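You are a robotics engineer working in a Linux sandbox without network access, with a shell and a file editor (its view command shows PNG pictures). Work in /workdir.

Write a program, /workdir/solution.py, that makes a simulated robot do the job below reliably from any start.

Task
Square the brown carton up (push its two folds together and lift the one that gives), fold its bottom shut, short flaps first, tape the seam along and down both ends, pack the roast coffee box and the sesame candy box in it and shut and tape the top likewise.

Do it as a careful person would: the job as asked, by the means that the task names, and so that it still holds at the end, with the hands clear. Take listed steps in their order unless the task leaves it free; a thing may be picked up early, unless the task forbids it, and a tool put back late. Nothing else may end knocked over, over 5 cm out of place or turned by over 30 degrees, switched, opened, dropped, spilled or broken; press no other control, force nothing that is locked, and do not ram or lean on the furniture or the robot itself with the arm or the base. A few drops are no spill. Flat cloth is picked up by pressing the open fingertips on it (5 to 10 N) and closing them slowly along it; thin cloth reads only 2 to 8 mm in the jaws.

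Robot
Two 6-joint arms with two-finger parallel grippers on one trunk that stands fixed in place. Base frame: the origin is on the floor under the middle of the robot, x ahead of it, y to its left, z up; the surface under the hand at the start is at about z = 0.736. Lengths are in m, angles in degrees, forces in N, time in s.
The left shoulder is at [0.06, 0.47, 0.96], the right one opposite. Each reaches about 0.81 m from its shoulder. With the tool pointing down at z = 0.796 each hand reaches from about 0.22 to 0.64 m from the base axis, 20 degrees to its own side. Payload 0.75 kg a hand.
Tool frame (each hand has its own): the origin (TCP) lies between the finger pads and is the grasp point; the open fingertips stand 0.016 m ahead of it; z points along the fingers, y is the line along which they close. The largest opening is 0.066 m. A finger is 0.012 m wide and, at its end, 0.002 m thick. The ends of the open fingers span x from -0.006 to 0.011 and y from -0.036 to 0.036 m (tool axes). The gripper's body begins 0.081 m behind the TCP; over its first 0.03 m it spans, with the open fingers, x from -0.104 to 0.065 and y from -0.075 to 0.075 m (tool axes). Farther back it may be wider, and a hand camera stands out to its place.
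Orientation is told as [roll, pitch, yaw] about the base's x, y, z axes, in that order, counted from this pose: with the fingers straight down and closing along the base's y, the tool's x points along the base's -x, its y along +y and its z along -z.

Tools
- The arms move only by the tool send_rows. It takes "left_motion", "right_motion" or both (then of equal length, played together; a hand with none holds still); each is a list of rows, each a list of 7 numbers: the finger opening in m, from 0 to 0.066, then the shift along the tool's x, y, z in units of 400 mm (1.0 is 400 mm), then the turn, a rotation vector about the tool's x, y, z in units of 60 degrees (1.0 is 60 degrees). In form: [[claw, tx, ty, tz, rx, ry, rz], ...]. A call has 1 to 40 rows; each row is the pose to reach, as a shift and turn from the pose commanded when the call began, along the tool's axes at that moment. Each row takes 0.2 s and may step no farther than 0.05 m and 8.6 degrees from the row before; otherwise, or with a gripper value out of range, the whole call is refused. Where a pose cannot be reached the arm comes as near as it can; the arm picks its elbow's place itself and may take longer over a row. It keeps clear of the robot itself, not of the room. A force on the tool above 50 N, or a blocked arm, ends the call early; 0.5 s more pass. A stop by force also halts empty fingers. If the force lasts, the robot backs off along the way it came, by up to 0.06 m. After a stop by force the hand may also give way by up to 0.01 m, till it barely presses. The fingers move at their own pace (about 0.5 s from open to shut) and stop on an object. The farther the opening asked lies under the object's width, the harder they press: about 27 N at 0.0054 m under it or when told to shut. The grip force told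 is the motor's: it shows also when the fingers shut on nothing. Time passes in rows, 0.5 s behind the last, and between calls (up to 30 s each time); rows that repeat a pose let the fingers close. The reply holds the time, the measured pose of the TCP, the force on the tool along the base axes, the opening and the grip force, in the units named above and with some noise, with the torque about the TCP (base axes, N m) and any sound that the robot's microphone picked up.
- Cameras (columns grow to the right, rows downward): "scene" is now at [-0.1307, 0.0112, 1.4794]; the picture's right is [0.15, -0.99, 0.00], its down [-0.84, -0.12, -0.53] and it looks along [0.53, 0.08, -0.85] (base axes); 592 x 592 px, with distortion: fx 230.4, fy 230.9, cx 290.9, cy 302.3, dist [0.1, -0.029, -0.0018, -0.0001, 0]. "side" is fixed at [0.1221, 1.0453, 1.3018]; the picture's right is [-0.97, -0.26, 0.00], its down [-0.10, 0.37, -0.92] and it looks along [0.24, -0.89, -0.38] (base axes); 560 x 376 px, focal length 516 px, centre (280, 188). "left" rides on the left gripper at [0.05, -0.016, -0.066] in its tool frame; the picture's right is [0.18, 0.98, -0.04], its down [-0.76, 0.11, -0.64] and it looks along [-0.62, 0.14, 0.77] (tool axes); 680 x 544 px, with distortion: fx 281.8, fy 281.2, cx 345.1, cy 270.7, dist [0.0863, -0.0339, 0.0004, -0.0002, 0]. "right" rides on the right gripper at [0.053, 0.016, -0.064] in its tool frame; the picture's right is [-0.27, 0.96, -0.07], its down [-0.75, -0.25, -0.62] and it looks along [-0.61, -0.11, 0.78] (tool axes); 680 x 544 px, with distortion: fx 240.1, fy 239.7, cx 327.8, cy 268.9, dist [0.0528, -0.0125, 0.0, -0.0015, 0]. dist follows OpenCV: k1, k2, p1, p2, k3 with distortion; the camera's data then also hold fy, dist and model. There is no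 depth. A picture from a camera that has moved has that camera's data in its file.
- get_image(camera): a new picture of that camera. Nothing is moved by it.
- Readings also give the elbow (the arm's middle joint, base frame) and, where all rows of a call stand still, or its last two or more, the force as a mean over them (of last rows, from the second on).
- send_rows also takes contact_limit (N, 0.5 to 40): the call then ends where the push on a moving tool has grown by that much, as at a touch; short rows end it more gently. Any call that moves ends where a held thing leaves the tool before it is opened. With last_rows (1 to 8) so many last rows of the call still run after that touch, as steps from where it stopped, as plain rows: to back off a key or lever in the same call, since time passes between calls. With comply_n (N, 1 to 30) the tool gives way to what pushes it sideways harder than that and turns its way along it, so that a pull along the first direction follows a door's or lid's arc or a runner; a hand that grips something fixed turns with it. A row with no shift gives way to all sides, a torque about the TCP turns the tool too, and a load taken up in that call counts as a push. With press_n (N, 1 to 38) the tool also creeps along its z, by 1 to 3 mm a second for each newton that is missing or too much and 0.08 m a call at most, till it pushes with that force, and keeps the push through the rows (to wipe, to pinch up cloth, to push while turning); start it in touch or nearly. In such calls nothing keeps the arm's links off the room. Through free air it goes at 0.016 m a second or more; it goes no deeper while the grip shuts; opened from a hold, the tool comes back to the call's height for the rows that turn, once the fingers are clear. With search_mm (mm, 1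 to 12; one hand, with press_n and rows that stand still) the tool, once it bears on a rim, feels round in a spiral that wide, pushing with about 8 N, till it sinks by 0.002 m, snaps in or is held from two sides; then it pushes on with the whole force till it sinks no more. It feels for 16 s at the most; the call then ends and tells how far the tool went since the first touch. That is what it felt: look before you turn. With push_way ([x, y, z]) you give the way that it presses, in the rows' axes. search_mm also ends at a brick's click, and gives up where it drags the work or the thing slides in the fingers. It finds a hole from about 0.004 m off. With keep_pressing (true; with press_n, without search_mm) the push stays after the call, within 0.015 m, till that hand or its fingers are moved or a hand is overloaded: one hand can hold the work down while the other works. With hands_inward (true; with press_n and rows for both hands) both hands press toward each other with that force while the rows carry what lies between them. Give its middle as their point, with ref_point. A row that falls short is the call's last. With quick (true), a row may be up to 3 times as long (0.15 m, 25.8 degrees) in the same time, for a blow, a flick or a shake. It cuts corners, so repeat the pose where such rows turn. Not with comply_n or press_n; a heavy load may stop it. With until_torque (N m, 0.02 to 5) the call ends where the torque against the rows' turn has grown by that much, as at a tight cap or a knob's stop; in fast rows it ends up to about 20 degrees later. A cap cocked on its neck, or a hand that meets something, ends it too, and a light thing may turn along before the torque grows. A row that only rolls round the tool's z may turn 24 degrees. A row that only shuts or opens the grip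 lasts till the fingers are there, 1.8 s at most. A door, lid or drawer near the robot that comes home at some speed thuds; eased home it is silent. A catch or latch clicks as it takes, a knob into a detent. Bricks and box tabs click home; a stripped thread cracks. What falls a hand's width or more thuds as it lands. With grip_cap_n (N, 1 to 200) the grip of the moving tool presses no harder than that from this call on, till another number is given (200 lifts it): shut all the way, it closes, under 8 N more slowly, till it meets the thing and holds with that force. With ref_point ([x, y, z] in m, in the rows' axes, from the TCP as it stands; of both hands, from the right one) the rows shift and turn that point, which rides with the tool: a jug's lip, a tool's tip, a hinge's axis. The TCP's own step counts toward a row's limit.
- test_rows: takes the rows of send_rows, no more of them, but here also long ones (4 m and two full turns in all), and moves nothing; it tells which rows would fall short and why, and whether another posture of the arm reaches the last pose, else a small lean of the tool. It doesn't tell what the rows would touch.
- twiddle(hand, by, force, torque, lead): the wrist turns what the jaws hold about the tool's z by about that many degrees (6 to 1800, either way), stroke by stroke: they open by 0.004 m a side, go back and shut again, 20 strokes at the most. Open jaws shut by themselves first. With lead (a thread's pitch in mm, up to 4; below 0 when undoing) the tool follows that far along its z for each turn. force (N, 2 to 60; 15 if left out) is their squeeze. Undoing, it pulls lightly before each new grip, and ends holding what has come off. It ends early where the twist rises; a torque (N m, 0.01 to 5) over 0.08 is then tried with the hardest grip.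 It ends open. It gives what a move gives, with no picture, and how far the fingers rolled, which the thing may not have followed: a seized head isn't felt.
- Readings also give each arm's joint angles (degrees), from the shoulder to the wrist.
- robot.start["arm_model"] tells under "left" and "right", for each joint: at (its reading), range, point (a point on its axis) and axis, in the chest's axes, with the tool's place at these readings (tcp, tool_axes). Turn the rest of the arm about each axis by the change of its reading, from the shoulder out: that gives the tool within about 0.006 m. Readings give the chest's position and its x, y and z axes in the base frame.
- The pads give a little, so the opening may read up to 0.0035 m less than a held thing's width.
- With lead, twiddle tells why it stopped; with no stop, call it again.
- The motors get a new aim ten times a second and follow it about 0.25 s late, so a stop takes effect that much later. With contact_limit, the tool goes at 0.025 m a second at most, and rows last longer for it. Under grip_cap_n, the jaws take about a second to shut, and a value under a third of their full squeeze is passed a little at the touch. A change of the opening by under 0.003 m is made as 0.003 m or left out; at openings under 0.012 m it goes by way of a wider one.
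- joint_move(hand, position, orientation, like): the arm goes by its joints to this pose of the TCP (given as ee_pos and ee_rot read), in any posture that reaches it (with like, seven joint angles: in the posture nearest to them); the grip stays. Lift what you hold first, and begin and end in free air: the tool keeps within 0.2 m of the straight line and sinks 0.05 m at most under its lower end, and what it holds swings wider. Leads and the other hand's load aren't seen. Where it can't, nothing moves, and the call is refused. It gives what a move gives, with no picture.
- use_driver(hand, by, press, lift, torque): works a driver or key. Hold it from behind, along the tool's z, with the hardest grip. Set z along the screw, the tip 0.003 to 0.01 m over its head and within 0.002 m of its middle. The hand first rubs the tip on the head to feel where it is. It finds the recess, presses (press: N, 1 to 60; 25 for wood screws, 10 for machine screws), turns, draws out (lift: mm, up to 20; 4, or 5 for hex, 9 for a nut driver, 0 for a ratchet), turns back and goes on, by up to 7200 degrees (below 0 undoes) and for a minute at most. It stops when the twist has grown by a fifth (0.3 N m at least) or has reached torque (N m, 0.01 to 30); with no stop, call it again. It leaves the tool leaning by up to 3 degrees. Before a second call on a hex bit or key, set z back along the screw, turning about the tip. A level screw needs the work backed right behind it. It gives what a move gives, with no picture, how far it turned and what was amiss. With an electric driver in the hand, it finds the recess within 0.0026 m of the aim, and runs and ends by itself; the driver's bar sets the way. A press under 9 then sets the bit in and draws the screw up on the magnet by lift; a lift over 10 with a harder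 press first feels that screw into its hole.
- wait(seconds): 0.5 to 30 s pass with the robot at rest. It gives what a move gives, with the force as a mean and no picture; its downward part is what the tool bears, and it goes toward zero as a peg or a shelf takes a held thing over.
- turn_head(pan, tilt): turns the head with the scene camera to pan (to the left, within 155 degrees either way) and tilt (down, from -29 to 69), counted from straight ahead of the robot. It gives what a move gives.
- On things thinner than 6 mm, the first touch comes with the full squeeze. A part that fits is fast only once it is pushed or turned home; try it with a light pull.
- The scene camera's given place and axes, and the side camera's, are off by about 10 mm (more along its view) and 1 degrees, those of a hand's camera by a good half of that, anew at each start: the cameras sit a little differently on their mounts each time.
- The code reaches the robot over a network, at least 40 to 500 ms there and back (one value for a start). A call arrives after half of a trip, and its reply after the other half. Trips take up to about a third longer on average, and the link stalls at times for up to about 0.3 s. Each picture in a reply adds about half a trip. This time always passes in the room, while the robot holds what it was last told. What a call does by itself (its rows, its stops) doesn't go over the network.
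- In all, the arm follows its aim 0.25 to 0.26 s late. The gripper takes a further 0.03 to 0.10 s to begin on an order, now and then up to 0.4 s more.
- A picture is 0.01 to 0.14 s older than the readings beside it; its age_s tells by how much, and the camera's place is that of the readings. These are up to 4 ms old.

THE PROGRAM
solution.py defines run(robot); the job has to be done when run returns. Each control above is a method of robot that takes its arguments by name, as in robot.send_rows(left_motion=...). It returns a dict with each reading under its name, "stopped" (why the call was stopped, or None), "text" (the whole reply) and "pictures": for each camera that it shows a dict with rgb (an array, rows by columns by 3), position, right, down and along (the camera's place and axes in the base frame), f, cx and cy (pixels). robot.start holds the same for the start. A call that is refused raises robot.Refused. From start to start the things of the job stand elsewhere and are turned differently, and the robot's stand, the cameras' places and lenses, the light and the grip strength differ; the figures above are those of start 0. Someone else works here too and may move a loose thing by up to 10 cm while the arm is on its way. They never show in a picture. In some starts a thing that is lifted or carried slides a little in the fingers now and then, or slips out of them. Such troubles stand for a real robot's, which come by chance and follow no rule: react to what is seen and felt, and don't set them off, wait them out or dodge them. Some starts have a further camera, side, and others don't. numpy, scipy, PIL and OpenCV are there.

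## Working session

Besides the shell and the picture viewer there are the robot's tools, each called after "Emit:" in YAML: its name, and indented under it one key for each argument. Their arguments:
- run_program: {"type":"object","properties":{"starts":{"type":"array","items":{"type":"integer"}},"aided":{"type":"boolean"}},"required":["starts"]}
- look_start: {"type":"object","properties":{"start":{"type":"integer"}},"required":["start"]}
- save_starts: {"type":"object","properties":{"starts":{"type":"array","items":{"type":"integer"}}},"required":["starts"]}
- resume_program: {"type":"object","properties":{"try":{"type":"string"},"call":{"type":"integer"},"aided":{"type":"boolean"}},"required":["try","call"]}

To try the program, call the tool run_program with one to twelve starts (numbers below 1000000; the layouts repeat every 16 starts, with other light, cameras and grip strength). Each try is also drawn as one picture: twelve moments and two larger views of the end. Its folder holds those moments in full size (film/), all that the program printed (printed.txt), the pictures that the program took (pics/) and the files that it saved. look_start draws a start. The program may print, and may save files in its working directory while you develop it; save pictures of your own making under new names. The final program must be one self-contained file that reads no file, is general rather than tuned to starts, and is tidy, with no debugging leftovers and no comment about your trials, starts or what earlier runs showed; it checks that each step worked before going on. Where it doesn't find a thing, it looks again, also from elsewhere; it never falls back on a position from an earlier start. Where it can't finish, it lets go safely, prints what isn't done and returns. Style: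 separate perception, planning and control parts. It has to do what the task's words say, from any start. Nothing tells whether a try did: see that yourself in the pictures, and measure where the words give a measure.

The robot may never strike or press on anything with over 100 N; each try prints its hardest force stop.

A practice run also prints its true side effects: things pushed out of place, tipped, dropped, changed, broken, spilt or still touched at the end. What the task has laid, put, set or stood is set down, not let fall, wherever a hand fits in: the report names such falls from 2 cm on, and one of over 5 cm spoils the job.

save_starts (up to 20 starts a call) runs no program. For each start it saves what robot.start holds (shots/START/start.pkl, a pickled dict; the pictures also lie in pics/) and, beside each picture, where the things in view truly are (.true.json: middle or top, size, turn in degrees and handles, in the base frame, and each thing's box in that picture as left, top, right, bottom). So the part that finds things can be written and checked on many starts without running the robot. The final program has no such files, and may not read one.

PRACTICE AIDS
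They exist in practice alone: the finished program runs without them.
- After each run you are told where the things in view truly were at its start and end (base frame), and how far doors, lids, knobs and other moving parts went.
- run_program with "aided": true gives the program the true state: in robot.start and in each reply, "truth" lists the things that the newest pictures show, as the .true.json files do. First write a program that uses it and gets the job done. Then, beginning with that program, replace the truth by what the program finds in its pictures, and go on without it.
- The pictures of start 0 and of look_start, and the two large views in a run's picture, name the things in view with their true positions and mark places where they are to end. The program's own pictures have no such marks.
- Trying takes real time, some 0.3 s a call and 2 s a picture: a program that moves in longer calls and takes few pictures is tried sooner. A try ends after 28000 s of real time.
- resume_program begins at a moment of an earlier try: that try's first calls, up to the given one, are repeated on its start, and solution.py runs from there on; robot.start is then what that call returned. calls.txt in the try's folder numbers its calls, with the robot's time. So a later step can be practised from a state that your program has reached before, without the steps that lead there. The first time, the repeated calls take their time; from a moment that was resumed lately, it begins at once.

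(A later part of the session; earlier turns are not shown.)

```bash
cd /workdir && ls && wc -l src/*.py
```

```text
__pycache__
dev
pics
runs
shots
solution.py
src
src_074
src_080
src_082
src_085
src_094
src_102
src_110
src_111
src_114
src_119
start0
view
   232 src/a_geometry.py
   180 src/b_shapes.py
   483 src/c_vision.py
    55 src/d_calibration.py
   201 src/e_planning.py
   377 src/f_poses.py
   288 src/g_control.py
   976 src/h_job.py
  2792 total
```

```bash
cd /workdir && cat src/h_job.py
```

```text
# ----------------------------------------------------------------------------
# The job
# ----------------------------------------------------------------------------

SHUT = (90, 90, 90, 90)
GENTLE_SQUEEZES, FULL_SQUEEZE = (6, 9, 10, 11), 200
TRIES = 4

LYING_SPREAD = (0.02, 0.02, 0, 0, 0, 5, 6, 0, 0, 0, 0)
SUNKEN_SPREAD = (0.03, 0.03, 0, 0, 0, 8, 15, 0, 0, 0, 0)
HANGING_SPREAD = (0.02, 0.02, 0.01, 10, 10, 10, 10, 0, 0, 0, 0)
STANDING_SPREAD = (0.025, 0.025, 0, 0, 0, 10, 8, 3, 3, 3, 3)
OPEN_SPREAD = (0.025, 0.025, 0, 0, 0, 8, 1.5, 3, 3, 8, 6)
SHUT_SPREAD = (0.025, 0.025, 0, 0, 0, 8, 1.5, 0, 0, 0, 0)


def require(condition, complaint):
    if not condition:
        raise Failure(complaint)


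def close_to(a, b, distance, angle):
    return norm((a - b)[:3, 3]) < distance and norm(rotation_between(a, b)) < angle


class Workshop:
    """What is known of the bench and the things on it, and how the arms get about among them."""

    def __init__(self, robot):
        self.rig = Rig(robot)
        self.sight = Sight(self.rig)
        self.left, self.right = self.rig.arms
        self.room = Room(BENCH_HEIGHT, *np.ones(Plan.GRID.shape))
        self.flat = self.carton = self.gun = None
        self.boxes = {}

    def things(self, *but):
        """The bulk of the things that lie on the bench, without the named ones."""
        bulks = {name: box.shape() for name, box in self.boxes.items()}
        if self.gun is not None:
            bulks["tape gun"] = gun_bulk(self.gun)
        if self.carton or self.flat is not None:
            bulks["carton"] = self.carton.shape() if self.carton else flat_bulk(self.flat)
        return [solid for name, bulk in bulks.items() if name not in but for solid in bulk]

    def views_of(self, name, *arms):
        return [view.without(self.things(name)) for view in self.sight.look(*arms)]

    def glances(self, name, arms):
        """Views in which to seek a thing: as the arms stand, then with the idle ones parked, then from their hands."""
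        views = self.views_of(name, *arms)
        yield views
        if arms:
            yield views[1:]
            return
        idle = [arm for arm in self.rig.arms if not arm.holds and not arm.push.any()]
        self.park(*idle)
        yield self.views_of(name)
        for arm in idle:
            for share in (0.75, 0):
                target = np.array([0.42, share * arm.model.shoulder[1], self.room.bench])
                for q in self.viewpoints(arm, target, 0.33, 1):
                    self.swing(arm, q, OPEN)
                    yield self.views_of(name, arm)[1:]
            self.park(arm)

    def viewpoints(self, arm, target, nearest, count):
        def is_free(q):
            return self.room.clearances(arm.spheres(q), cuboids).min() > 0.06

        cuboids = self.things()
        return viewpoints(arm.model, target, (nearest, 0.38), is_free, count)

    def seek(self, name, find, arms):
        for found in map(find, self.glances(name, arms)):
            if found is not None:
                return found
        raise Failure(f"the {name} is not to be seen")

    def see_flat(self, *arms):
        self.flat = self.seek("carton", lambda views: find_flat_carton(views, self.room.bench, last=self.flat), arms)
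        self.carton = None
        return self.flat

    def see_carton(self, guess, spread, *arms, resting=True, or_else=()):
        bench = self.room.bench if resting else None
        carton = find_carton(self.views_of("carton", *arms), (guess, *or_else), spread, bench)
        require(carton, "the carton does not look as it should")
        self.flat, self.carton = None, carton
        return carton

    def see_box(self, name, *arms):
        self.boxes[name] = self.seek(name, lambda views: find_box(views, self.room, name, self.boxes.get(name)), arms)
        return self.boxes[name]

    def see_gun(self, *arms):
        self.gun = self.seek("tape gun", lambda views: find_gun(views, self.room.bench, self.gun), arms)
        return self.gun

    def map_room(self, view, bench):
        self.room = Room(bench, *survey_bench(view, bench, self.things()))

    def survey(self, view, bench):
        """Finds the bench's extent, and what shows of the gun and the boxes, round the known flat carton."""
        self.boxes, self.gun = {}, find_gun([view.without(flat_shape(self.flat))], bench)
        self.map_room(view, bench)
        for name in 2 * list(BOX_SIZES):
            box = find_box([view.without(self.things(name))], self.room, name)
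            if box:
                self.boxes[name] = box
        self.map_room(view, bench)

    def swing(self, arm, goal, grip=None):
        """Takes an arm to these joint angles, round whatever is in the way and never turning its load over."""
        arm.ease()
        other = self.rig.other(arm)
        cuboids, others = self.things(), other.spheres(other.q)
        least = min(0.02, elbow_room(arm.model, arm.aim_q), elbow_room(arm.model, goal)) - 0.005

        def allowed(q):
            return arm.model.tool(q)[2, :3] @ arm.cargo.top > -0.3 and elbow_room(arm.model, q) > least

        def clearances(spheres):
            return self.room.clearances(spheres, cuboids, others)

        for _ in range(TRIES):
            route = Router(arm.spheres, clearances, allowed, arm.aim_q, goal).route()
            require(route, f"the {arm.name} arm finds no way")
            with suppress(FellShort):
                return self.rig.swing(arm, route, grip)
        raise Failure(f"the {arm.name} arm does not follow its way")

    def travel(self, arm, *poses, grip=None):
        """Takes a hand to the first pose, in a posture from which it can go on through the others."""
        path = best_path(arm.model, list(poses), arm.aim_q)
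        require(path, f"the {arm.name} hand cannot reach {poses[-1][:3, 3].round(2)}")
        self.swing(arm, path[0], grip)

    def peer(self, arm, eyes, target, up):
        """Takes a hand's camera, facing the target, to one after the other of the points that it can get to."""
        for eye in eyes:
            tool = facing(arm.model, eye, target, up)
            if best_path(arm.model, [tool], arm.aim_q):
                self.travel(arm, tool, grip=OPEN)
                self.rig.wait(0.5)
                yield self.sight.shot(arm)[2]

    def park(self, *arms):
        for arm in arms:
            self.swing(arm, PARKED)


class Job(Workshop):
    """The steps of the job. Each one looks first, and checks what it has done."""

    def __init__(self, robot):
        super().__init__(robot)
        self.squeezes = GENTLE_SQUEEZES
        self.calibrated_at = self.places = self.gun_home = self.gun_grip = self.held_box = None
        self.gun_way_back, self.astray, self.packed = np.eye(4), list(BOX_SIZES), {}
        self.fold_heights = cycle((0.002, 0.004, 0, 0.003, 0.001, 0.005))

    # Getting ready

    def calibrate(self):
        """Looks at the flat carton from many sides, to learn where the cameras and the fingers truly are."""
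        for arm in self.rig.arms:
            self.rig.swing(arm, [PARKED], OPEN)
        self.sight.scene_camera = None
        for pan, tilt in ((0, 55), (15, 48), (-15, 62)):
            self.rig.call("turn_head", pan=pan, tilt=tilt)
            self.rig.wait(0.5)
            shots = [self.sight.shot()]
            scene = shots[0][2]
            self.flat = before = find_flat_carton([scene], BENCH_HEIGHT, 0.015, self.flat)
            if before is not None:
                break
        else:
            raise Failure("the flat carton is not to be seen")
        self.survey(scene, before[2, 3])
        target = flat_middle(before)[:3, 3]
        for arm in self.rig.arms:
            for q in telling_views(arm.model, self.viewpoints(arm, target, 0.22, 90), target, 8):
                self.swing(arm, q)
                self.rig.wait(0.5)
                shots.append(self.sight.shot(arm))
            self.park(arm)
        require(close_to(before, self.see_flat(), 0.003, 1), "the carton was moved while it was measured")
        calibration = Calibration({arm.name: arm.told for arm in self.rig.arms}, scene.camera, before)
        require(np.percentile(calibration.solve(shots), 25) > 0.5, "the cameras do not agree")
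        self.sight.scene_camera, self.flat = calibration.scene, placed(calibration.base)
        for arm in self.rig.arms:
            arm.model = calibration.arms[arm.name]
        self.calibrated_at = flat_middle(self.flat)

    def calibrate_again(self):
        """A calibration holds best where it was made, so it is made anew if the carton has come far since."""
        self.park(self.left, self.right)
        if not close_to(flat_middle(self.places.opening), self.calibrated_at, 0.12, 45):
            self.calibrate()
        self.choose_places()

    def choose_places(self):
        view = self.sight.look()[0]
        self.survey(view, self.flat[2, 3])
        self.see_gun()
        for name in BOX_SIZES.keys() - self.boxes.keys():
            self.see_box(name)
        self.map_room(view, self.room.bench)
        self.park(self.left, self.right)
        self.places = Places(self.room, self.right.model, self.gun)

    def make_room(self):
        """Sets the next box down beside the work place, ready for packing; the handiest one comes first."""
        def handiness(name):
            return max((merit for merit, _, _ in self.grasps(self.left, name, SHIFTING_GRIPS)), default=-np.inf)

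        for name in set(self.astray) - self.boxes.keys():
            self.see_box(name)
        name = max(self.astray, key=handiness)
        self.set_aside(name)
        self.astray.remove(name)

    # Boxes

    def grasps(self, arm, name, grips):
        cuboids = self.things(name)
        return box_grasps(arm.model, self.boxes[name], lambda spheres: self.room.clearances(spheres, cuboids), grips)

    def squeeze_box(self, arm):
        """Shuts the fingers softly and firms the grip by steps; a squeeze under which a box gave is not used again."""
        self.rig.move(arm.to(grip=0), hold=10, grip_cap_n=self.squeezes[0])
        width = arm.gap
        for count, squeeze in enumerate(self.squeezes[1:], 1):
            self.rig.move(arm.to(), hold=4, grip_cap_n=squeeze)
            if arm.gap < width - 0.0007:
                self.squeezes = self.squeezes[:count]
                self.rig.move(arm.to(grip=min(OPEN, width + 0.008)), hold=2)
                return self.squeeze_box(arm)

    def take_box(self, arm, name, grips):
        for _ in range(3):
            grasps = self.grasps(arm, name, grips)
            require(grasps, f"the {arm.name} hand cannot take the {name}")
            _, expected, grip = grasps[0]
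            self.travel(arm, backed(expected.base @ grip, 0.1), expected.base @ grip, grip=OPEN)
            box = self.see_box(name, arm)
            box = replace(box, base=box.base @ turn_z(180 * (box.base[:3, 0] @ expected.base[:3, 0] < 0)))
            if close_to(box.base, expected.base, 0.015, 12):
                break
        else:
            raise Failure(f"the {name} does not stay in its place")
        grip = raised(grip, box.size[2] - expected.size[2])
        tool = box.base @ grip
        self.rig.steer(arm.to(backed(tool, 0.04)), most=2, speed=0.08)
        self.rig.reach_down(arm, tool)
        self.squeeze_box(arm)
        require(abs(arm.gap + 0.002 - box.size[1]) < 0.009, f"the fingers missed the {name}")
        self.held_box = self.boxes.pop(name), grip
        arm.cargo = Cargo(filling_spheres(box.shape(), tool), tool[2, :3], 5000 * box.size.prod())
        self.rig.hoist(arm, 0.04)

    def release_box(self, arm):
        self.held_box, arm.cargo = None, arm.NOTHING
        self.rig.move(arm.to())
        self.rig.move(arm.to(grip=min(OPEN, arm.gap + 0.014)), hold=2)
        self.rig.move(arm.to(), grip_cap_n=FULL_SQUEEZE)

    def put_box(self, arm, places):
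        box, grip = self.held_box

        def clear(q):
            return min(elbow_room(arm.model, q), *self.room.clearances(arm_spheres(arm.model.links(q), OPEN))) > 0.005

        def reachable(base):
            path = best_path(arm.model, [raised(base @ grip, 0.06), base @ grip], PARKED)
            return path and all(map(clear, path))

        base = next(filter(reachable, places), None)
        require(base is not None, f"there is no room for the {box.name}")
        self.travel(arm, raised(base @ grip, 0.04), base @ grip)
        require(arm.holds, f"the {box.name} has left the fingers")
        self.rig.steer(arm.to(raised(base @ grip, 0.012), raised(base @ grip, -0.001)), most=3)
        self.release_box(arm)
        self.boxes[box.name] = replace(box, base=base)
        self.rig.move(arm.to(raised(arm.aim, 0.06), grip=OPEN))

    def set_aside(self, name):
        box = self.see_box(name)
        if not self.grasps(self.left, name, SHIFTING_GRIPS):
            self.park(self.left)
            self.take_box(self.right, name, SHIFTING_GRIPS)
            self.put_box(self.right, relay_places(self.room, self.left.model, box, self.things()))
            self.park(self.right)
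        self.take_box(self.left, name, SHIFTING_GRIPS)
        one_more = any(other != name for other in self.astray)
        self.put_box(self.left, parking_places(self.room, self.left.model, self.places, box, self.things(), one_more))

    # Squaring the carton up

    def span(self):
        return norm(apply(self.left.pose, TIP * Z) - apply(self.right.pose, TIP * Z))

    def slide_flat(self, goal, offset):
        """Takes the flat carton between the fingertips and brings it toward a goal, close over the bench."""
        rig, start = self.rig, self.flat
        problem = {arm: arm.model for arm in rig.arms}, self.room, self.things("carton"), start, goal
        plan = sliding_plan(*problem) or pushing_plan(*problem)
        require(plan, "the hands do not get at the flat carton's edges")

        def at(stage, out, height, force=0):
            return [arm.to(raised(at_edge(edges[stage], *stance, out), height + offset),
                           push=-force * edges[stage][:3, 1]) for arm, (edges, stance) in plan.items()]

        def clamped():
            return self.span() > norm(apply(self.left.aim - self.right.aim, TIP * Z)) - 0.016

        for arm, (edges, stance) in plan.items():
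            tools = [at_edge(edge, *stance, 0.008) for edge in edges]
            self.travel(arm, raised(tools[0], 0.07), *tools, grip=0)
        if not close_to(self.see_flat(), start, 0.005, 2):
            return
        for out, height in ((0.015, 0.025), (0.015, 0.01), (0.014, 0.003), (0.01, 0.002), (0.006, 0.001), (0.002, 0)):
            rig.steer(*at(0, out, height), most=3)
        rig.move(*at(0, -0.002, 0), speed=0.02)
        if len(plan) == 1:
            rig.move(*at(-1, 0, 0.001), speed=0.02, contact_limit=30)
            return rig.move(*at(-1, 0.012, 0.05))
        rig.move(*at(0, 0, 0, 7))
        for stage in range(4):
            rig.move(*at(stage, 0, 0.011, 7), speed=0.05)
< truncated lines 334-672 >
...self.gun_grip = grip
        self.right.cargo = Cargo(filling_spheres(gun_bulk(np.eye(4)), grip), grip[2, :3], GUN_WEIGHT,
                                 apply(inverse(grip), GUN_MIDDLE), apply(inverse(grip), ROLLER))

    def see_held_gun(self):
        base = find_held_gun(self.sight.look(self.right), self.right.pose @ inverse(self.gun_grip))
        require(base is not None, "the tape gun does not sit in the hand")
        self.hold_gun(inverse(base) @ self.right.pose)

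    def return_gun(self):
        right, places = self.right, (self.gun_home @ about_hold(turn_z(turn)) for turn in (0, 5, -5, 10, -10))
        tools = ([raised(place @ self.gun_grip, height) for height in (0.05, 0.015, 0)] for place in places)
        way = next((way for way in tools if best_path(right.model, way, PARKED)), None)
        require(way, "the tape gun's place is out of reach")
        self.travel(right, *way)
        require(right.holds, "the tape gun has left the fingers")
        self.rig.steer(right.to(*way[1:]), most=3, speed=0.04)
        self.release_gun(way[-1] @ inverse(self.gun_grip))

    def restore_gun(self):
        """Sees to it that the gun lies where it is due: it is laid down there, or else slid there and turned over."""
        if self.gun_home is None:
            return
        if self.gun_grip is not None:
            self.return_gun()
        for _ in range(10):
            if close_to(self.see_gun(), self.gun_home, 0.02, 13):
                self.gun_home, self.gun_way_back = None, inverse(self.gun) @ self.gun_home @ self.gun_way_back
                return
            self.slide_gun(self.gun_home)
            self.park(self.right)
        raise Failure("the tape gun is not back in its place")

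    def lay_strip(self):
        """Lays one strip up the far end, along the seam and down the near end, and cuts it."""
        rig, left, right, rim = self.rig, self.left, self.right, self.carton.rim
        far, wall = rim[:3, 0], END + ROLLER_RADIUS

        def tool(along, height, tilt=0):
            return rolling(rim, along, height, tilt) @ self.gun_grip

        def roll(along, height, tilt, push):
            rig.move(right.to(tool(along, height, tilt), push=push), speed=0.035)

        def roller():
            return apply(inverse(rim) @ right.pose, right.cargo.nose)

        rig.listen()
        rig.steer(right.to(shift(*-0.08 * rim[:3, 1]) @ tool(0.145, -0.02), tool(0.14, -TAIL)), most=2, speed=0.08)
        require("thud" not in rig.listen(), "the tape gun has slid in the hand")
        roll(wall, -TAIL, 0, 0)
        for force in (6, 8, 10):
            roll(wall, -TAIL, 0, -force * far)
            if "rip" in rig.listen():
                break
        else:
            raise Failure("the tape does not take")
        right.ease()
        roll(wall, -0.012, 6, -force * far)
        on_wall = roller()[0]
        for height in np.arange(-0.004, 0.03, 0.003):
            roll(wall - 0.004, height, 6, -force * far)
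            if roller()[0] < on_wall - 0.009:
                break
        for height in max(height, roller()[2] - 0.002) + np.arange(0, 0.013, 0.003):
            roll(0.108, height, 6, -5 * far)
            if roller()[0] < on_wall - 0.014:
                break
        else:
            raise Failure("the roller is caught at the carton's edge")
        roll(0.095, ROLLER_RADIUS, 6, -4 * far - 4 * Z)
        roll(0.06, ROLLER_RADIUS, 5, -2 * far - 8 * Z)
        roll(0.02, ROLLER_RADIUS, 5, -2 * far - 12 * Z)
        require("rip" in rig.listen(), "the tape does not unwind")
        rig.move(left.to(push=0))
        rig.move(left.to(raised(left.aim, 0.03)))
        rig.move(left.to(shift(*0.07 * rim[:3, 1]) @ left.aim, beside_seam(rim, 0.025), grip=0))
        rig.move(left.to(beside_seam(rim, 0.005)), speed=0.06)
        rig.move(left.to(push=-25 * Z))
        for along, tilt in ((-0.03, 25), (-0.08, 45), (-0.105, 58)):
            roll(along, ROLLER_RADIUS, tilt, -6 * Z)
        on_top = roller()[2]
        for along in np.arange(-0.111, -0.14, -0.003):
            roll(along, 0, 58, -6 * Z)
            if roller()[2] < on_top - 0.015:
                break
        roll(-wall, -0.02, 58, 4.5 * far)
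        give = np.clip(wall + roller()[0], 0, 0.008)
        roll(give - wall, -0.035, 58, 6 * far)
        rig.listen()
        for tilt in (45, 40, 35, 30):
            roll(give - wall, -0.039, tilt, 4 * far)
            if "snap" in rig.listen():
                break
        else:
            raise Failure("the tape was not cut")
        away = tool(-0.15, 0.01 - TAIL, tilt), shift(*-0.04 * rim[:3, 1]) @ tool(-0.16, 0.04, tilt)
        rig.move(right.to(*away, push=0), speed=0.05)
        rig.move(left.to(push=0))
        rig.move(left.to(backed(left.aim, 0.1)))

    def hold_seam(self):
        """Sets the left hand astride the seam again."""
        self.let_go(self.left)
        rim = self.see_carton(self.carton, SHUT_SPREAD).rim
        self.travel(self.left, astride_seam(rim, 0.07), astride_seam(rim, 0), grip=OPEN)
        self.rig.steer(self.left.to(astride_seam(rim, 0), push=-8 * Z), most=3)
        self.rig.move(self.left.to(push=-28 * Z))

    def tape(self):
        if not close_to(self.left.aim, astride_seam(self.carton.rim, 0), 0.03, 15):
            self.hold_seam()
        if self.gun_grip is None:
            self.restore_gun()
            self.lift_gun()
        self.bring_gun()
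        self.lay_strip()
        try:
            self.attempt(self.restore_gun)
        except Failure:
            self.let_go(self.right)
        self.check_seal()

    def check_seal(self):
        """Looks at the seam and the near end from the head, and at the far end from the right hand."""
        right, rim = self.right, self.see_carton(self.carton, SHUT_SPREAD).rim
        seam = [(along, 0, CARD / 2) for along in np.linspace(-0.1, 0.1, 21)]
        near, far = ([(along, 0, -depth) for depth in np.linspace(0.008, 0.03, 6)] for along in (-END, END))
        view = self.views_of("carton")[0]
        require(taped_share(view, rim, seam) > 0.9, "the seam is not taped all along")
        require(taped_share(view, rim, near) > 0.8, "the near end is not taped")
        eyes = apply(rim, [(0.23, -0.13, 0.1), (0.21, -0.15, 0.09), (0.19, -0.17, 0.06)])
        require(any(taped_share(view, self.see_carton(self.carton, SHUT_SPREAD, right).rim, far) > 0.8
                    for view in self.peer(right, eyes, apply(rim, far[-1]), -Z)), "the far end is not taped")
        self.park(right)

    # Packing

    def push_over_to_left(self):
        """Pushes the carton to where the left hand can lie level at its side."""
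        rig, right, goal = self.rig, self.right, self.places.turning
        foot = raised(self.see_carton(self.carton, SHUT_SPREAD).middle, -HALF_TUBE)
        way = unit(foot[:3, 1] + goal[:3, 1]) * max(0.01, (goal - foot)[1, 3])
        goal = pose(foot[:3, 3] + way, goal[:3, :3])
        self.travel(right, clamping(foot, -1, 0, 0.12, 0.035), clamping(goal, -1, 0, 0.088), grip=OPEN)
        rig.move(right.to(clamping(foot, -1, 0, 0.088, 0.01), clamping(goal, -1, 0, 0.088)), speed=0.04)
        rig.move(right.to(clamping(goal, -1, 0, 0.088, 0.02)))
        self.see_carton(replace(self.carton, middle=raised(goal, HALF_TUBE)), SHUT_SPREAD)

    def turn_over(self):
        rig, left, right, goal = self.rig, self.left, self.right, self.places.turned
        hands = ((left, 1), (right, -1))
        stages = ((0, 0.115), (20, 0.15), (45, 0.162), (90, 0.155), (135, 0.162), (160, 0.15), (180, 0.11))

        def way(side):
            return [clamping(foot, side, *stage) for stage in stages] + [clamping(goal, side, 180, 0.105)]

        self.push_over_to_left()
        foot = raised(self.carton.middle, -HALF_TUBE)
        for arm, side in hands:
            self.travel(arm, clamping(foot, side, 0, 0.12, 0.035), *way(side), grip=0.05 * (side > 0))
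        expected, foot = foot, raised(self.see_carton(self.carton, SHUT_SPREAD).middle, -HALF_TUBE)
        require(close_to(foot, expected, 0.015, 6), "the carton was moved")
        rig.steer(*(arm.to(clamping(foot, side, 0, 0.092, 0.012)) for arm, side in hands), most=2)
        rig.move(*(arm.to(clamping(foot, side, 0, 0.092)) for arm, side in hands), speed=0.04)
        rig.move(*(arm.to(push=-10 * side * foot[:3, 1]) for arm, side in hands))
        rig.move(*(arm.to(*way(side)[:-1]) for arm, side in hands), speed=0.08)
        rig.move(*(arm.to(way(side)[-1], clamping(goal, side, 180, 0.086), push=-10 * side * goal[:3, 1])
                   for arm, side in hands), speed=0.03)
        rig.move(left.to(push=0), right.to(push=0))
        rig.move(*(arm.to(clamping(goal, side, 180, 0.09, 0.02), clamping(goal, side, 180, 0.15, 0.04))
                   for arm, side in hands), speed=0.06)
        self.see_carton(Carton(goal, lower=90), OPEN_SPREAD)

    def lower_box(self, along):
        """Sets the held box crosswise in the carton and tells whether it went in; else it is taken out again."""
        rig, left, (box, grip) = self.rig, self.left, self.held_box
        entry = np.clip(along, 0, 0.02)

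        def tool(along, height):
            return stowed(self.carton, box, along, height) @ grip

        self.travel(left, tool(entry, 0.2), tool(entry, 0.085), tool(along, 0))
        self.see_carton(self.carton, OPEN_SPREAD)
        try:
            for height in (0.18, 0.13, 0.085, 0.065, 0.035, 0.012, 0):
                rig.steer(left.to(tool(entry if height > 0.08 else along, height)), most=2, speed=0.07)
                if left.lag[2] < -0.016:
                    return False
            self.release_box(left)
            return True
        finally:
            way_out = (tool(entry, up) for up in (0.085, 0.19) if up > height)
            rig.move(left.to(backed(left.aim, 0.035), *way_out), speed=0.08)

    def pack(self, name):
        """Sets a box in the carton, at its near end or else beside what is in it."""
        if name not in self.boxes and self.see_packed(name):
            return
        self.see_box(name)
        if not self.grasps(self.left, name, PACKING_GRIPS):
            self.set_aside(name)
        self.take_box(self.left, name, PACKING_GRIPS)
        along = -0.06
        for taken in self.packed.values():
            along = np.copysign(np.clip(0.083 - abs(taken), 0.016, 0.06), -taken)
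        places = np.clip(along + np.sign(along) * np.array([0, -0.01, 0.015, 0.03]), -0.068, 0.068)
        require(any(map(self.lower_box, places)), f"the {name} does not go in")
        require(self.see_packed(name), f"the {name} is not in the carton")

    def see_packed(self, name):
        """Looks for a box in the carton from the left hand, from more than one side because the boxes are glossy."""
        middle = self.see_carton(self.carton, OPEN_SPREAD).middle
        eyes = apply(middle, [(0.05, 0.04, 0.28), (0, 0.11, 0.28), (-0.05, 0.05, 0.28)])
        for view in self.peer(self.left, eyes, middle[:3, 3], -middle[:3, 1]):
            along = find_packed(view, self.carton, name)
            if along is not None:
                self.packed[name] = along
                return True
        return False

    # Keeping order

    def tidy_up(self):
        """Takes the hands away, and slides the gun back by as much as it has been shifted in the course of the job."""
        if self.gun_home is None:
            self.gun_home = self.gun
        self.gun_home, self.gun_way_back = self.gun_home @ self.gun_way_back, np.eye(4)
        self.park(self.left, self.right)
        self.restore_gun()

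    def clear_hand(self, arm):
        """Sets down what the hand still holds, or else draws it back from what it touches."""
        arm.ease()
        self.rig.move(arm.to(arm.pose, push=0), hold=5 if arm.cargo.weight else 0)
        if arm.holds and arm.cargo.weight:
            self.rig.move(arm.to(raised(arm.aim, 0.03)), speed=0.05)
            if self.held_box is None:
                return self.return_gun()
            box = self.held_box[0]
            places = parking_places(self.room, self.left.model, self.places, box, self.things())
            return self.put_box(arm, [box.base, *places])
        if arm.cargo.weight:
            self.held_box, self.gun_grip, arm.cargo = None, None, arm.NOTHING
        if arm.holds:
            self.rig.move(arm.to(grip=min(OPEN, arm.gap + 0.025)), hold=2)
        self.rig.move(arm.to(backed(arm.aim, 0.07)), speed=0.06, grip_cap_n=FULL_SQUEEZE)

    def let_go(self, *arms):
        for arm in arms:
            for _ in range(TRIES):
                with suppress(Failure):
                    self.clear_hand(arm)
                if not arm.cargo.weight:
                    break
        for arm in arms:
            with suppress(Failure):
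                self.park(arm)

    def attempt(self, step, *arguments):
        """Does a step; where it fails, the hands let go and begin it anew. Flaps that wait for their tape stay held."""
        for left in range(TRIES, 0, -1):
            try:
                return step(*arguments)
            except Failure as failure:
                if left == 1:
                    raise
                print(f"Trying again, because {failure}")
                self.let_go(*([self.right] if step == self.tape else self.rig.arms))
                require(self.held_box is None, "a box could not be set down")

    def steps(self):
        """What has to be done, in its order, with the step that does it and that step's arguments."""
        return {"find the carton": [self.calibrate],
                "find the other things": [self.choose_places],
                "set one box ready": [self.make_room],
                "set the other box ready": [self.make_room],
                "lay the carton out": [self.lay_out],
                "measure the work place": [self.calibrate_again],
                "open the carton": [self.open_up],
                "stand it up": [self.stand_up],
                "square it": [self.square_up],
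                "fold the bottom shut": [self.fold],
                "tape the bottom": [self.tape],
                "turn the carton over": [self.turn_over],
                "spread its top flaps": [lambda: self.splay(self.places.packing)],
                "pack the roast coffee box": [self.pack, "roast coffee box"],
                "pack the sesame candy box": [self.pack, "sesame candy box"],
                "fold the top shut": [self.fold],
                "tape the top": [self.tape],
                "put the tape gun back": [self.tidy_up]}


def run(robot):
    job = Job(robot)
    undone = job.steps()
    try:
        for what, step in job.steps().items():
            job.attempt(*step)
            del undone[what]
    except Exception as trouble:
        print(f"Giving up, because {trouble}. Not done: {'; '.join(undone)}.")
        job.let_go(*job.rig.arms)
    else:
        print("The carton is packed, shut and taped.")
```

```bash
cd /workdir && sed -n 560,700p src/h_job.py
```

```text
        rim = self.carton.rim
        rig.move(left.to(*way(self.carton)))
        for angle, lag, gap in ((63, 15, 0.014), (70, 38, 0.024), (80, 65, 0.03), (90, 102, 0.03), (91, 114, 0.03)):
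            rig.steer(left.to(by_corner(rim, angle, lag, gap), grip=gap), most=6)
        left.ease()
        rig.move(left.to(push=-8 * Z))
        right.ease()
        above = raised(right.aim, 0.04)
        rig.move(right.to(above, shift(*-0.04 * rim[:3, 1]) @ backed(above, 0.08), grip=0.04), speed=0.08)
        rig.move(left.to(on_left_flap(rim, 0), grip=0), speed=0.04)
        rig.move(left.to(push=-28 * Z))
        self.carton = replace(self.carton, upper=(90, 90, self.carton.upper[2], 90))
        rim = self.see_carton(self.carton, OPEN_SPREAD).rim
        require(apply(inverse(rim) @ left.pose, TIP * Z)[1] > 0.008, "the left hand slid off its flap")
        sweep = [on_right_flap(rim, angle) for angle in (-45, -15, 5, 25, 45, 62, 78)] + [on_right_flap(rim, 90, 0.05)]
        self.travel(right, on_right_flap(rim, -65, 0.095), *sweep, grip=0)
        rig.steer(right.to(*sweep), most=7)
        right.ease()
        rig.move(right.to(push=-15 * Z))
        rig.move(left.to(push=-3 * Z))
        for share in np.linspace(0, 1, 5):
            tool = blend(on_left_flap(rim, 0.012), astride_seam(rim, 0.012), share)
            rig.move(left.to(tool, grip=share * OPEN), speed=0.05)
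        rig.steer(left.to(astride_seam(rim, 0), push=-8 * Z), most=3)
        rig.move(left.to(push=-28 * Z), right.to(push=0))
        rig.move(right.to(backed(right.aim, 0.12)))
        self.park(right)
        self.see_carton(replace(self.carton, upper=SHUT), SHUT_SPREAD)

    def fold(self):
        self.splay(self.places.sealing)
        self.fold_short_flaps()
        self.fold_long_flaps()

    # Taping

    def grip_gun(self, grip, *onward):
        """Shuts the right hand on the handle of the resting gun, unless that turns out to have been moved."""
        rig, right, expected = self.rig, self.right, self.gun
        self.travel(right, raised(expected @ grip, 0.1), expected @ grip, *onward, grip=OPEN)
        if not close_to(self.see_gun(right), expected, 0.015, 8):
            return False
        tool, width = self.gun @ grip, np.ptp(gun_shape(inverse(grip))[0][:, 1])
        rig.steer(right.to(raised(tool, 0.055), grip=width + 0.028), most=2, speed=0.08)
        rig.reach_down(right, tool)
        rig.move(right.to(grip=0), hold=4)
        require(abs(right.gap - width) < 0.006, "the fingers missed the tape gun")
        return True

    def release_gun(self, base):
        rig, right = self.rig, self.right
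        self.gun, self.gun_grip, right.cargo = base, None, right.NOTHING
        right.ease()
        rig.move(right.to(), hold=1)
        rig.move(right.to(grip=np.clip(right.gap + 0.025, 0.05, OPEN)), hold=2)
        rig.move(right.to(drawn_off(right.aim, 0.08)))

    def drag_gun(self, point):
        """Draws a gun whose handle is out of reach toward a point, with the fingertips pressed on its roll."""
        rig, right, way = self.rig, self.right, (point - self.gun[:3, 3]) * (1, 1, 0)
        end = shift(*way * min(1, 0.1 / (norm(way) + 1e-9))) @ self.gun
        above, down, drawn = (on_gun(right.model, *place) for place in ((self.gun, 0.04), (self.gun, 0), (end, 0)))
        self.travel(right, above, down, drawn, grip=0)
        rig.steer(right.to(above, down), most=2)
        rig.move(right.to(push=-14 * Z))
        rig.steer(right.to(drawn), speed=0.04, again=1)
        right.ease()
        rig.move(right.to(right.pose, push=0))
        rig.move(right.to(raised(right.aim, 0.08)))
        self.gun = end

    def slide_gun(self, goal):
        """Slides or tips the resting gun toward a goal, and tells by what change of its pose that would be undone."""
        right, start = self.right, self.gun
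        strokes = GunStrokes(right.model, self.room, self.things("tape gun"))
        stroke = strokes.toward(start, goal)
        if stroke is None:
            self.drag_gun(strokes.handy_place)
            return inverse(self.gun) @ start
        grip, way = stroke
        tools = [raised(base, 0.001) @ grip for base in way[1:]]
        if not self.grip_gun(grip, *tools, drawn_off(tools[-1], 0.08)):
            return np.eye(4)
        self.rig.steer(right.to(*tools), most=4, again=1)
        self.release_gun(way[-1])
        return inverse(self.gun) @ start

    def lift_gun(self):
        """Picks the gun up; where it lies awkwardly for the grip that it is worked with, it is slid a little first."""
        self.see_gun()
        for _ in range(5):
            place = next(gun_places(self.right.model, self.gun, GUN_GRIP, 7), None)
            require(place is not None, "the tape gun is out of reach")
            if not close_to(place, self.gun, 0.001, 1):
                place = next(gun_places(self.right.model, self.gun, GUN_GRIP, 15), place)
                self.gun_way_back = self.slide_gun(place) @ self.gun_way_back
            elif self.grip_gun(GUN_GRIP):
                self.gun_home, self.gun = self.gun, None
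                self.hold_gun(GUN_GRIP)
                self.rig.move(self.right.to(raised(self.right.aim, 0.06)), speed=0.04)
                return self.hold_gun(about_hold(turn_y(-4)) @ GUN_GRIP)
        raise Failure("the tape gun does not stay in its place")

    def bring_gun(self):
        """Brings the gun upright to the carton's far end."""
        rim = self.see_carton(self.carton, SHUT_SPREAD).rim
        way = (rolling(rim @ shift(y=-0.13), 0.14, 0.02, 0), rolling(rim, 0.14, -TAIL, 0),
               rolling(rim, 0, 0, 0), rolling(rim, -0.126, -TAIL, 58))
        self.travel(self.right, *(gun @ self.gun_grip for gun in way))
        self.see_held_gun()

    def hold_gun(self, grip):
        self.gun_grip = grip
        self.right.cargo = Cargo(filling_spheres(gun_bulk(np.eye(4)), grip), grip[2, :3], GUN_WEIGHT,
                                 apply(inverse(grip), GUN_MIDDLE), apply(inverse(grip), ROLLER))

    def see_held_gun(self):
        base = find_held_gun(self.sight.look(self.right), self.right.pose @ inverse(self.gun_grip))
        require(base is not None, "the tape gun does not sit in the hand")
        self.hold_gun(inverse(base) @ self.right.pose)

    def return_gun(self):
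        right, places = self.right, (self.gun_home @ about_hold(turn_z(turn)) for turn in (0, 5, -5, 10, -10))
        tools = ([raised(place @ self.gun_grip, height) for height in (0.05, 0.015, 0)] for place in places)
        way = next((way for way in tools if best_path(right.model, way, PARKED)), None)
        require(way, "the tape gun's place is out of reach")
        self.travel(right, *way)
        require(right.holds, "the tape gun has left the fingers")
        self.rig.steer(right.to(*way[1:]), most=3, speed=0.04)
        self.release_gun(way[-1] @ inverse(self.gun_grip))

    def restore_gun(self):
        """Sees to it that the gun lies where it is due: it is laid down there, or else slid there and turned over."""
        if self.gun_home is None:
            return
        if self.gun_grip is not None:
            self.return_gun()
        for _ in range(10):
            if close_to(self.see_gun(), self.gun_home, 0.02, 13):
                self.gun_home, self.gun_way_back = None, inverse(self.gun) @ self.gun_home @ self.gun_way_back
                return
```

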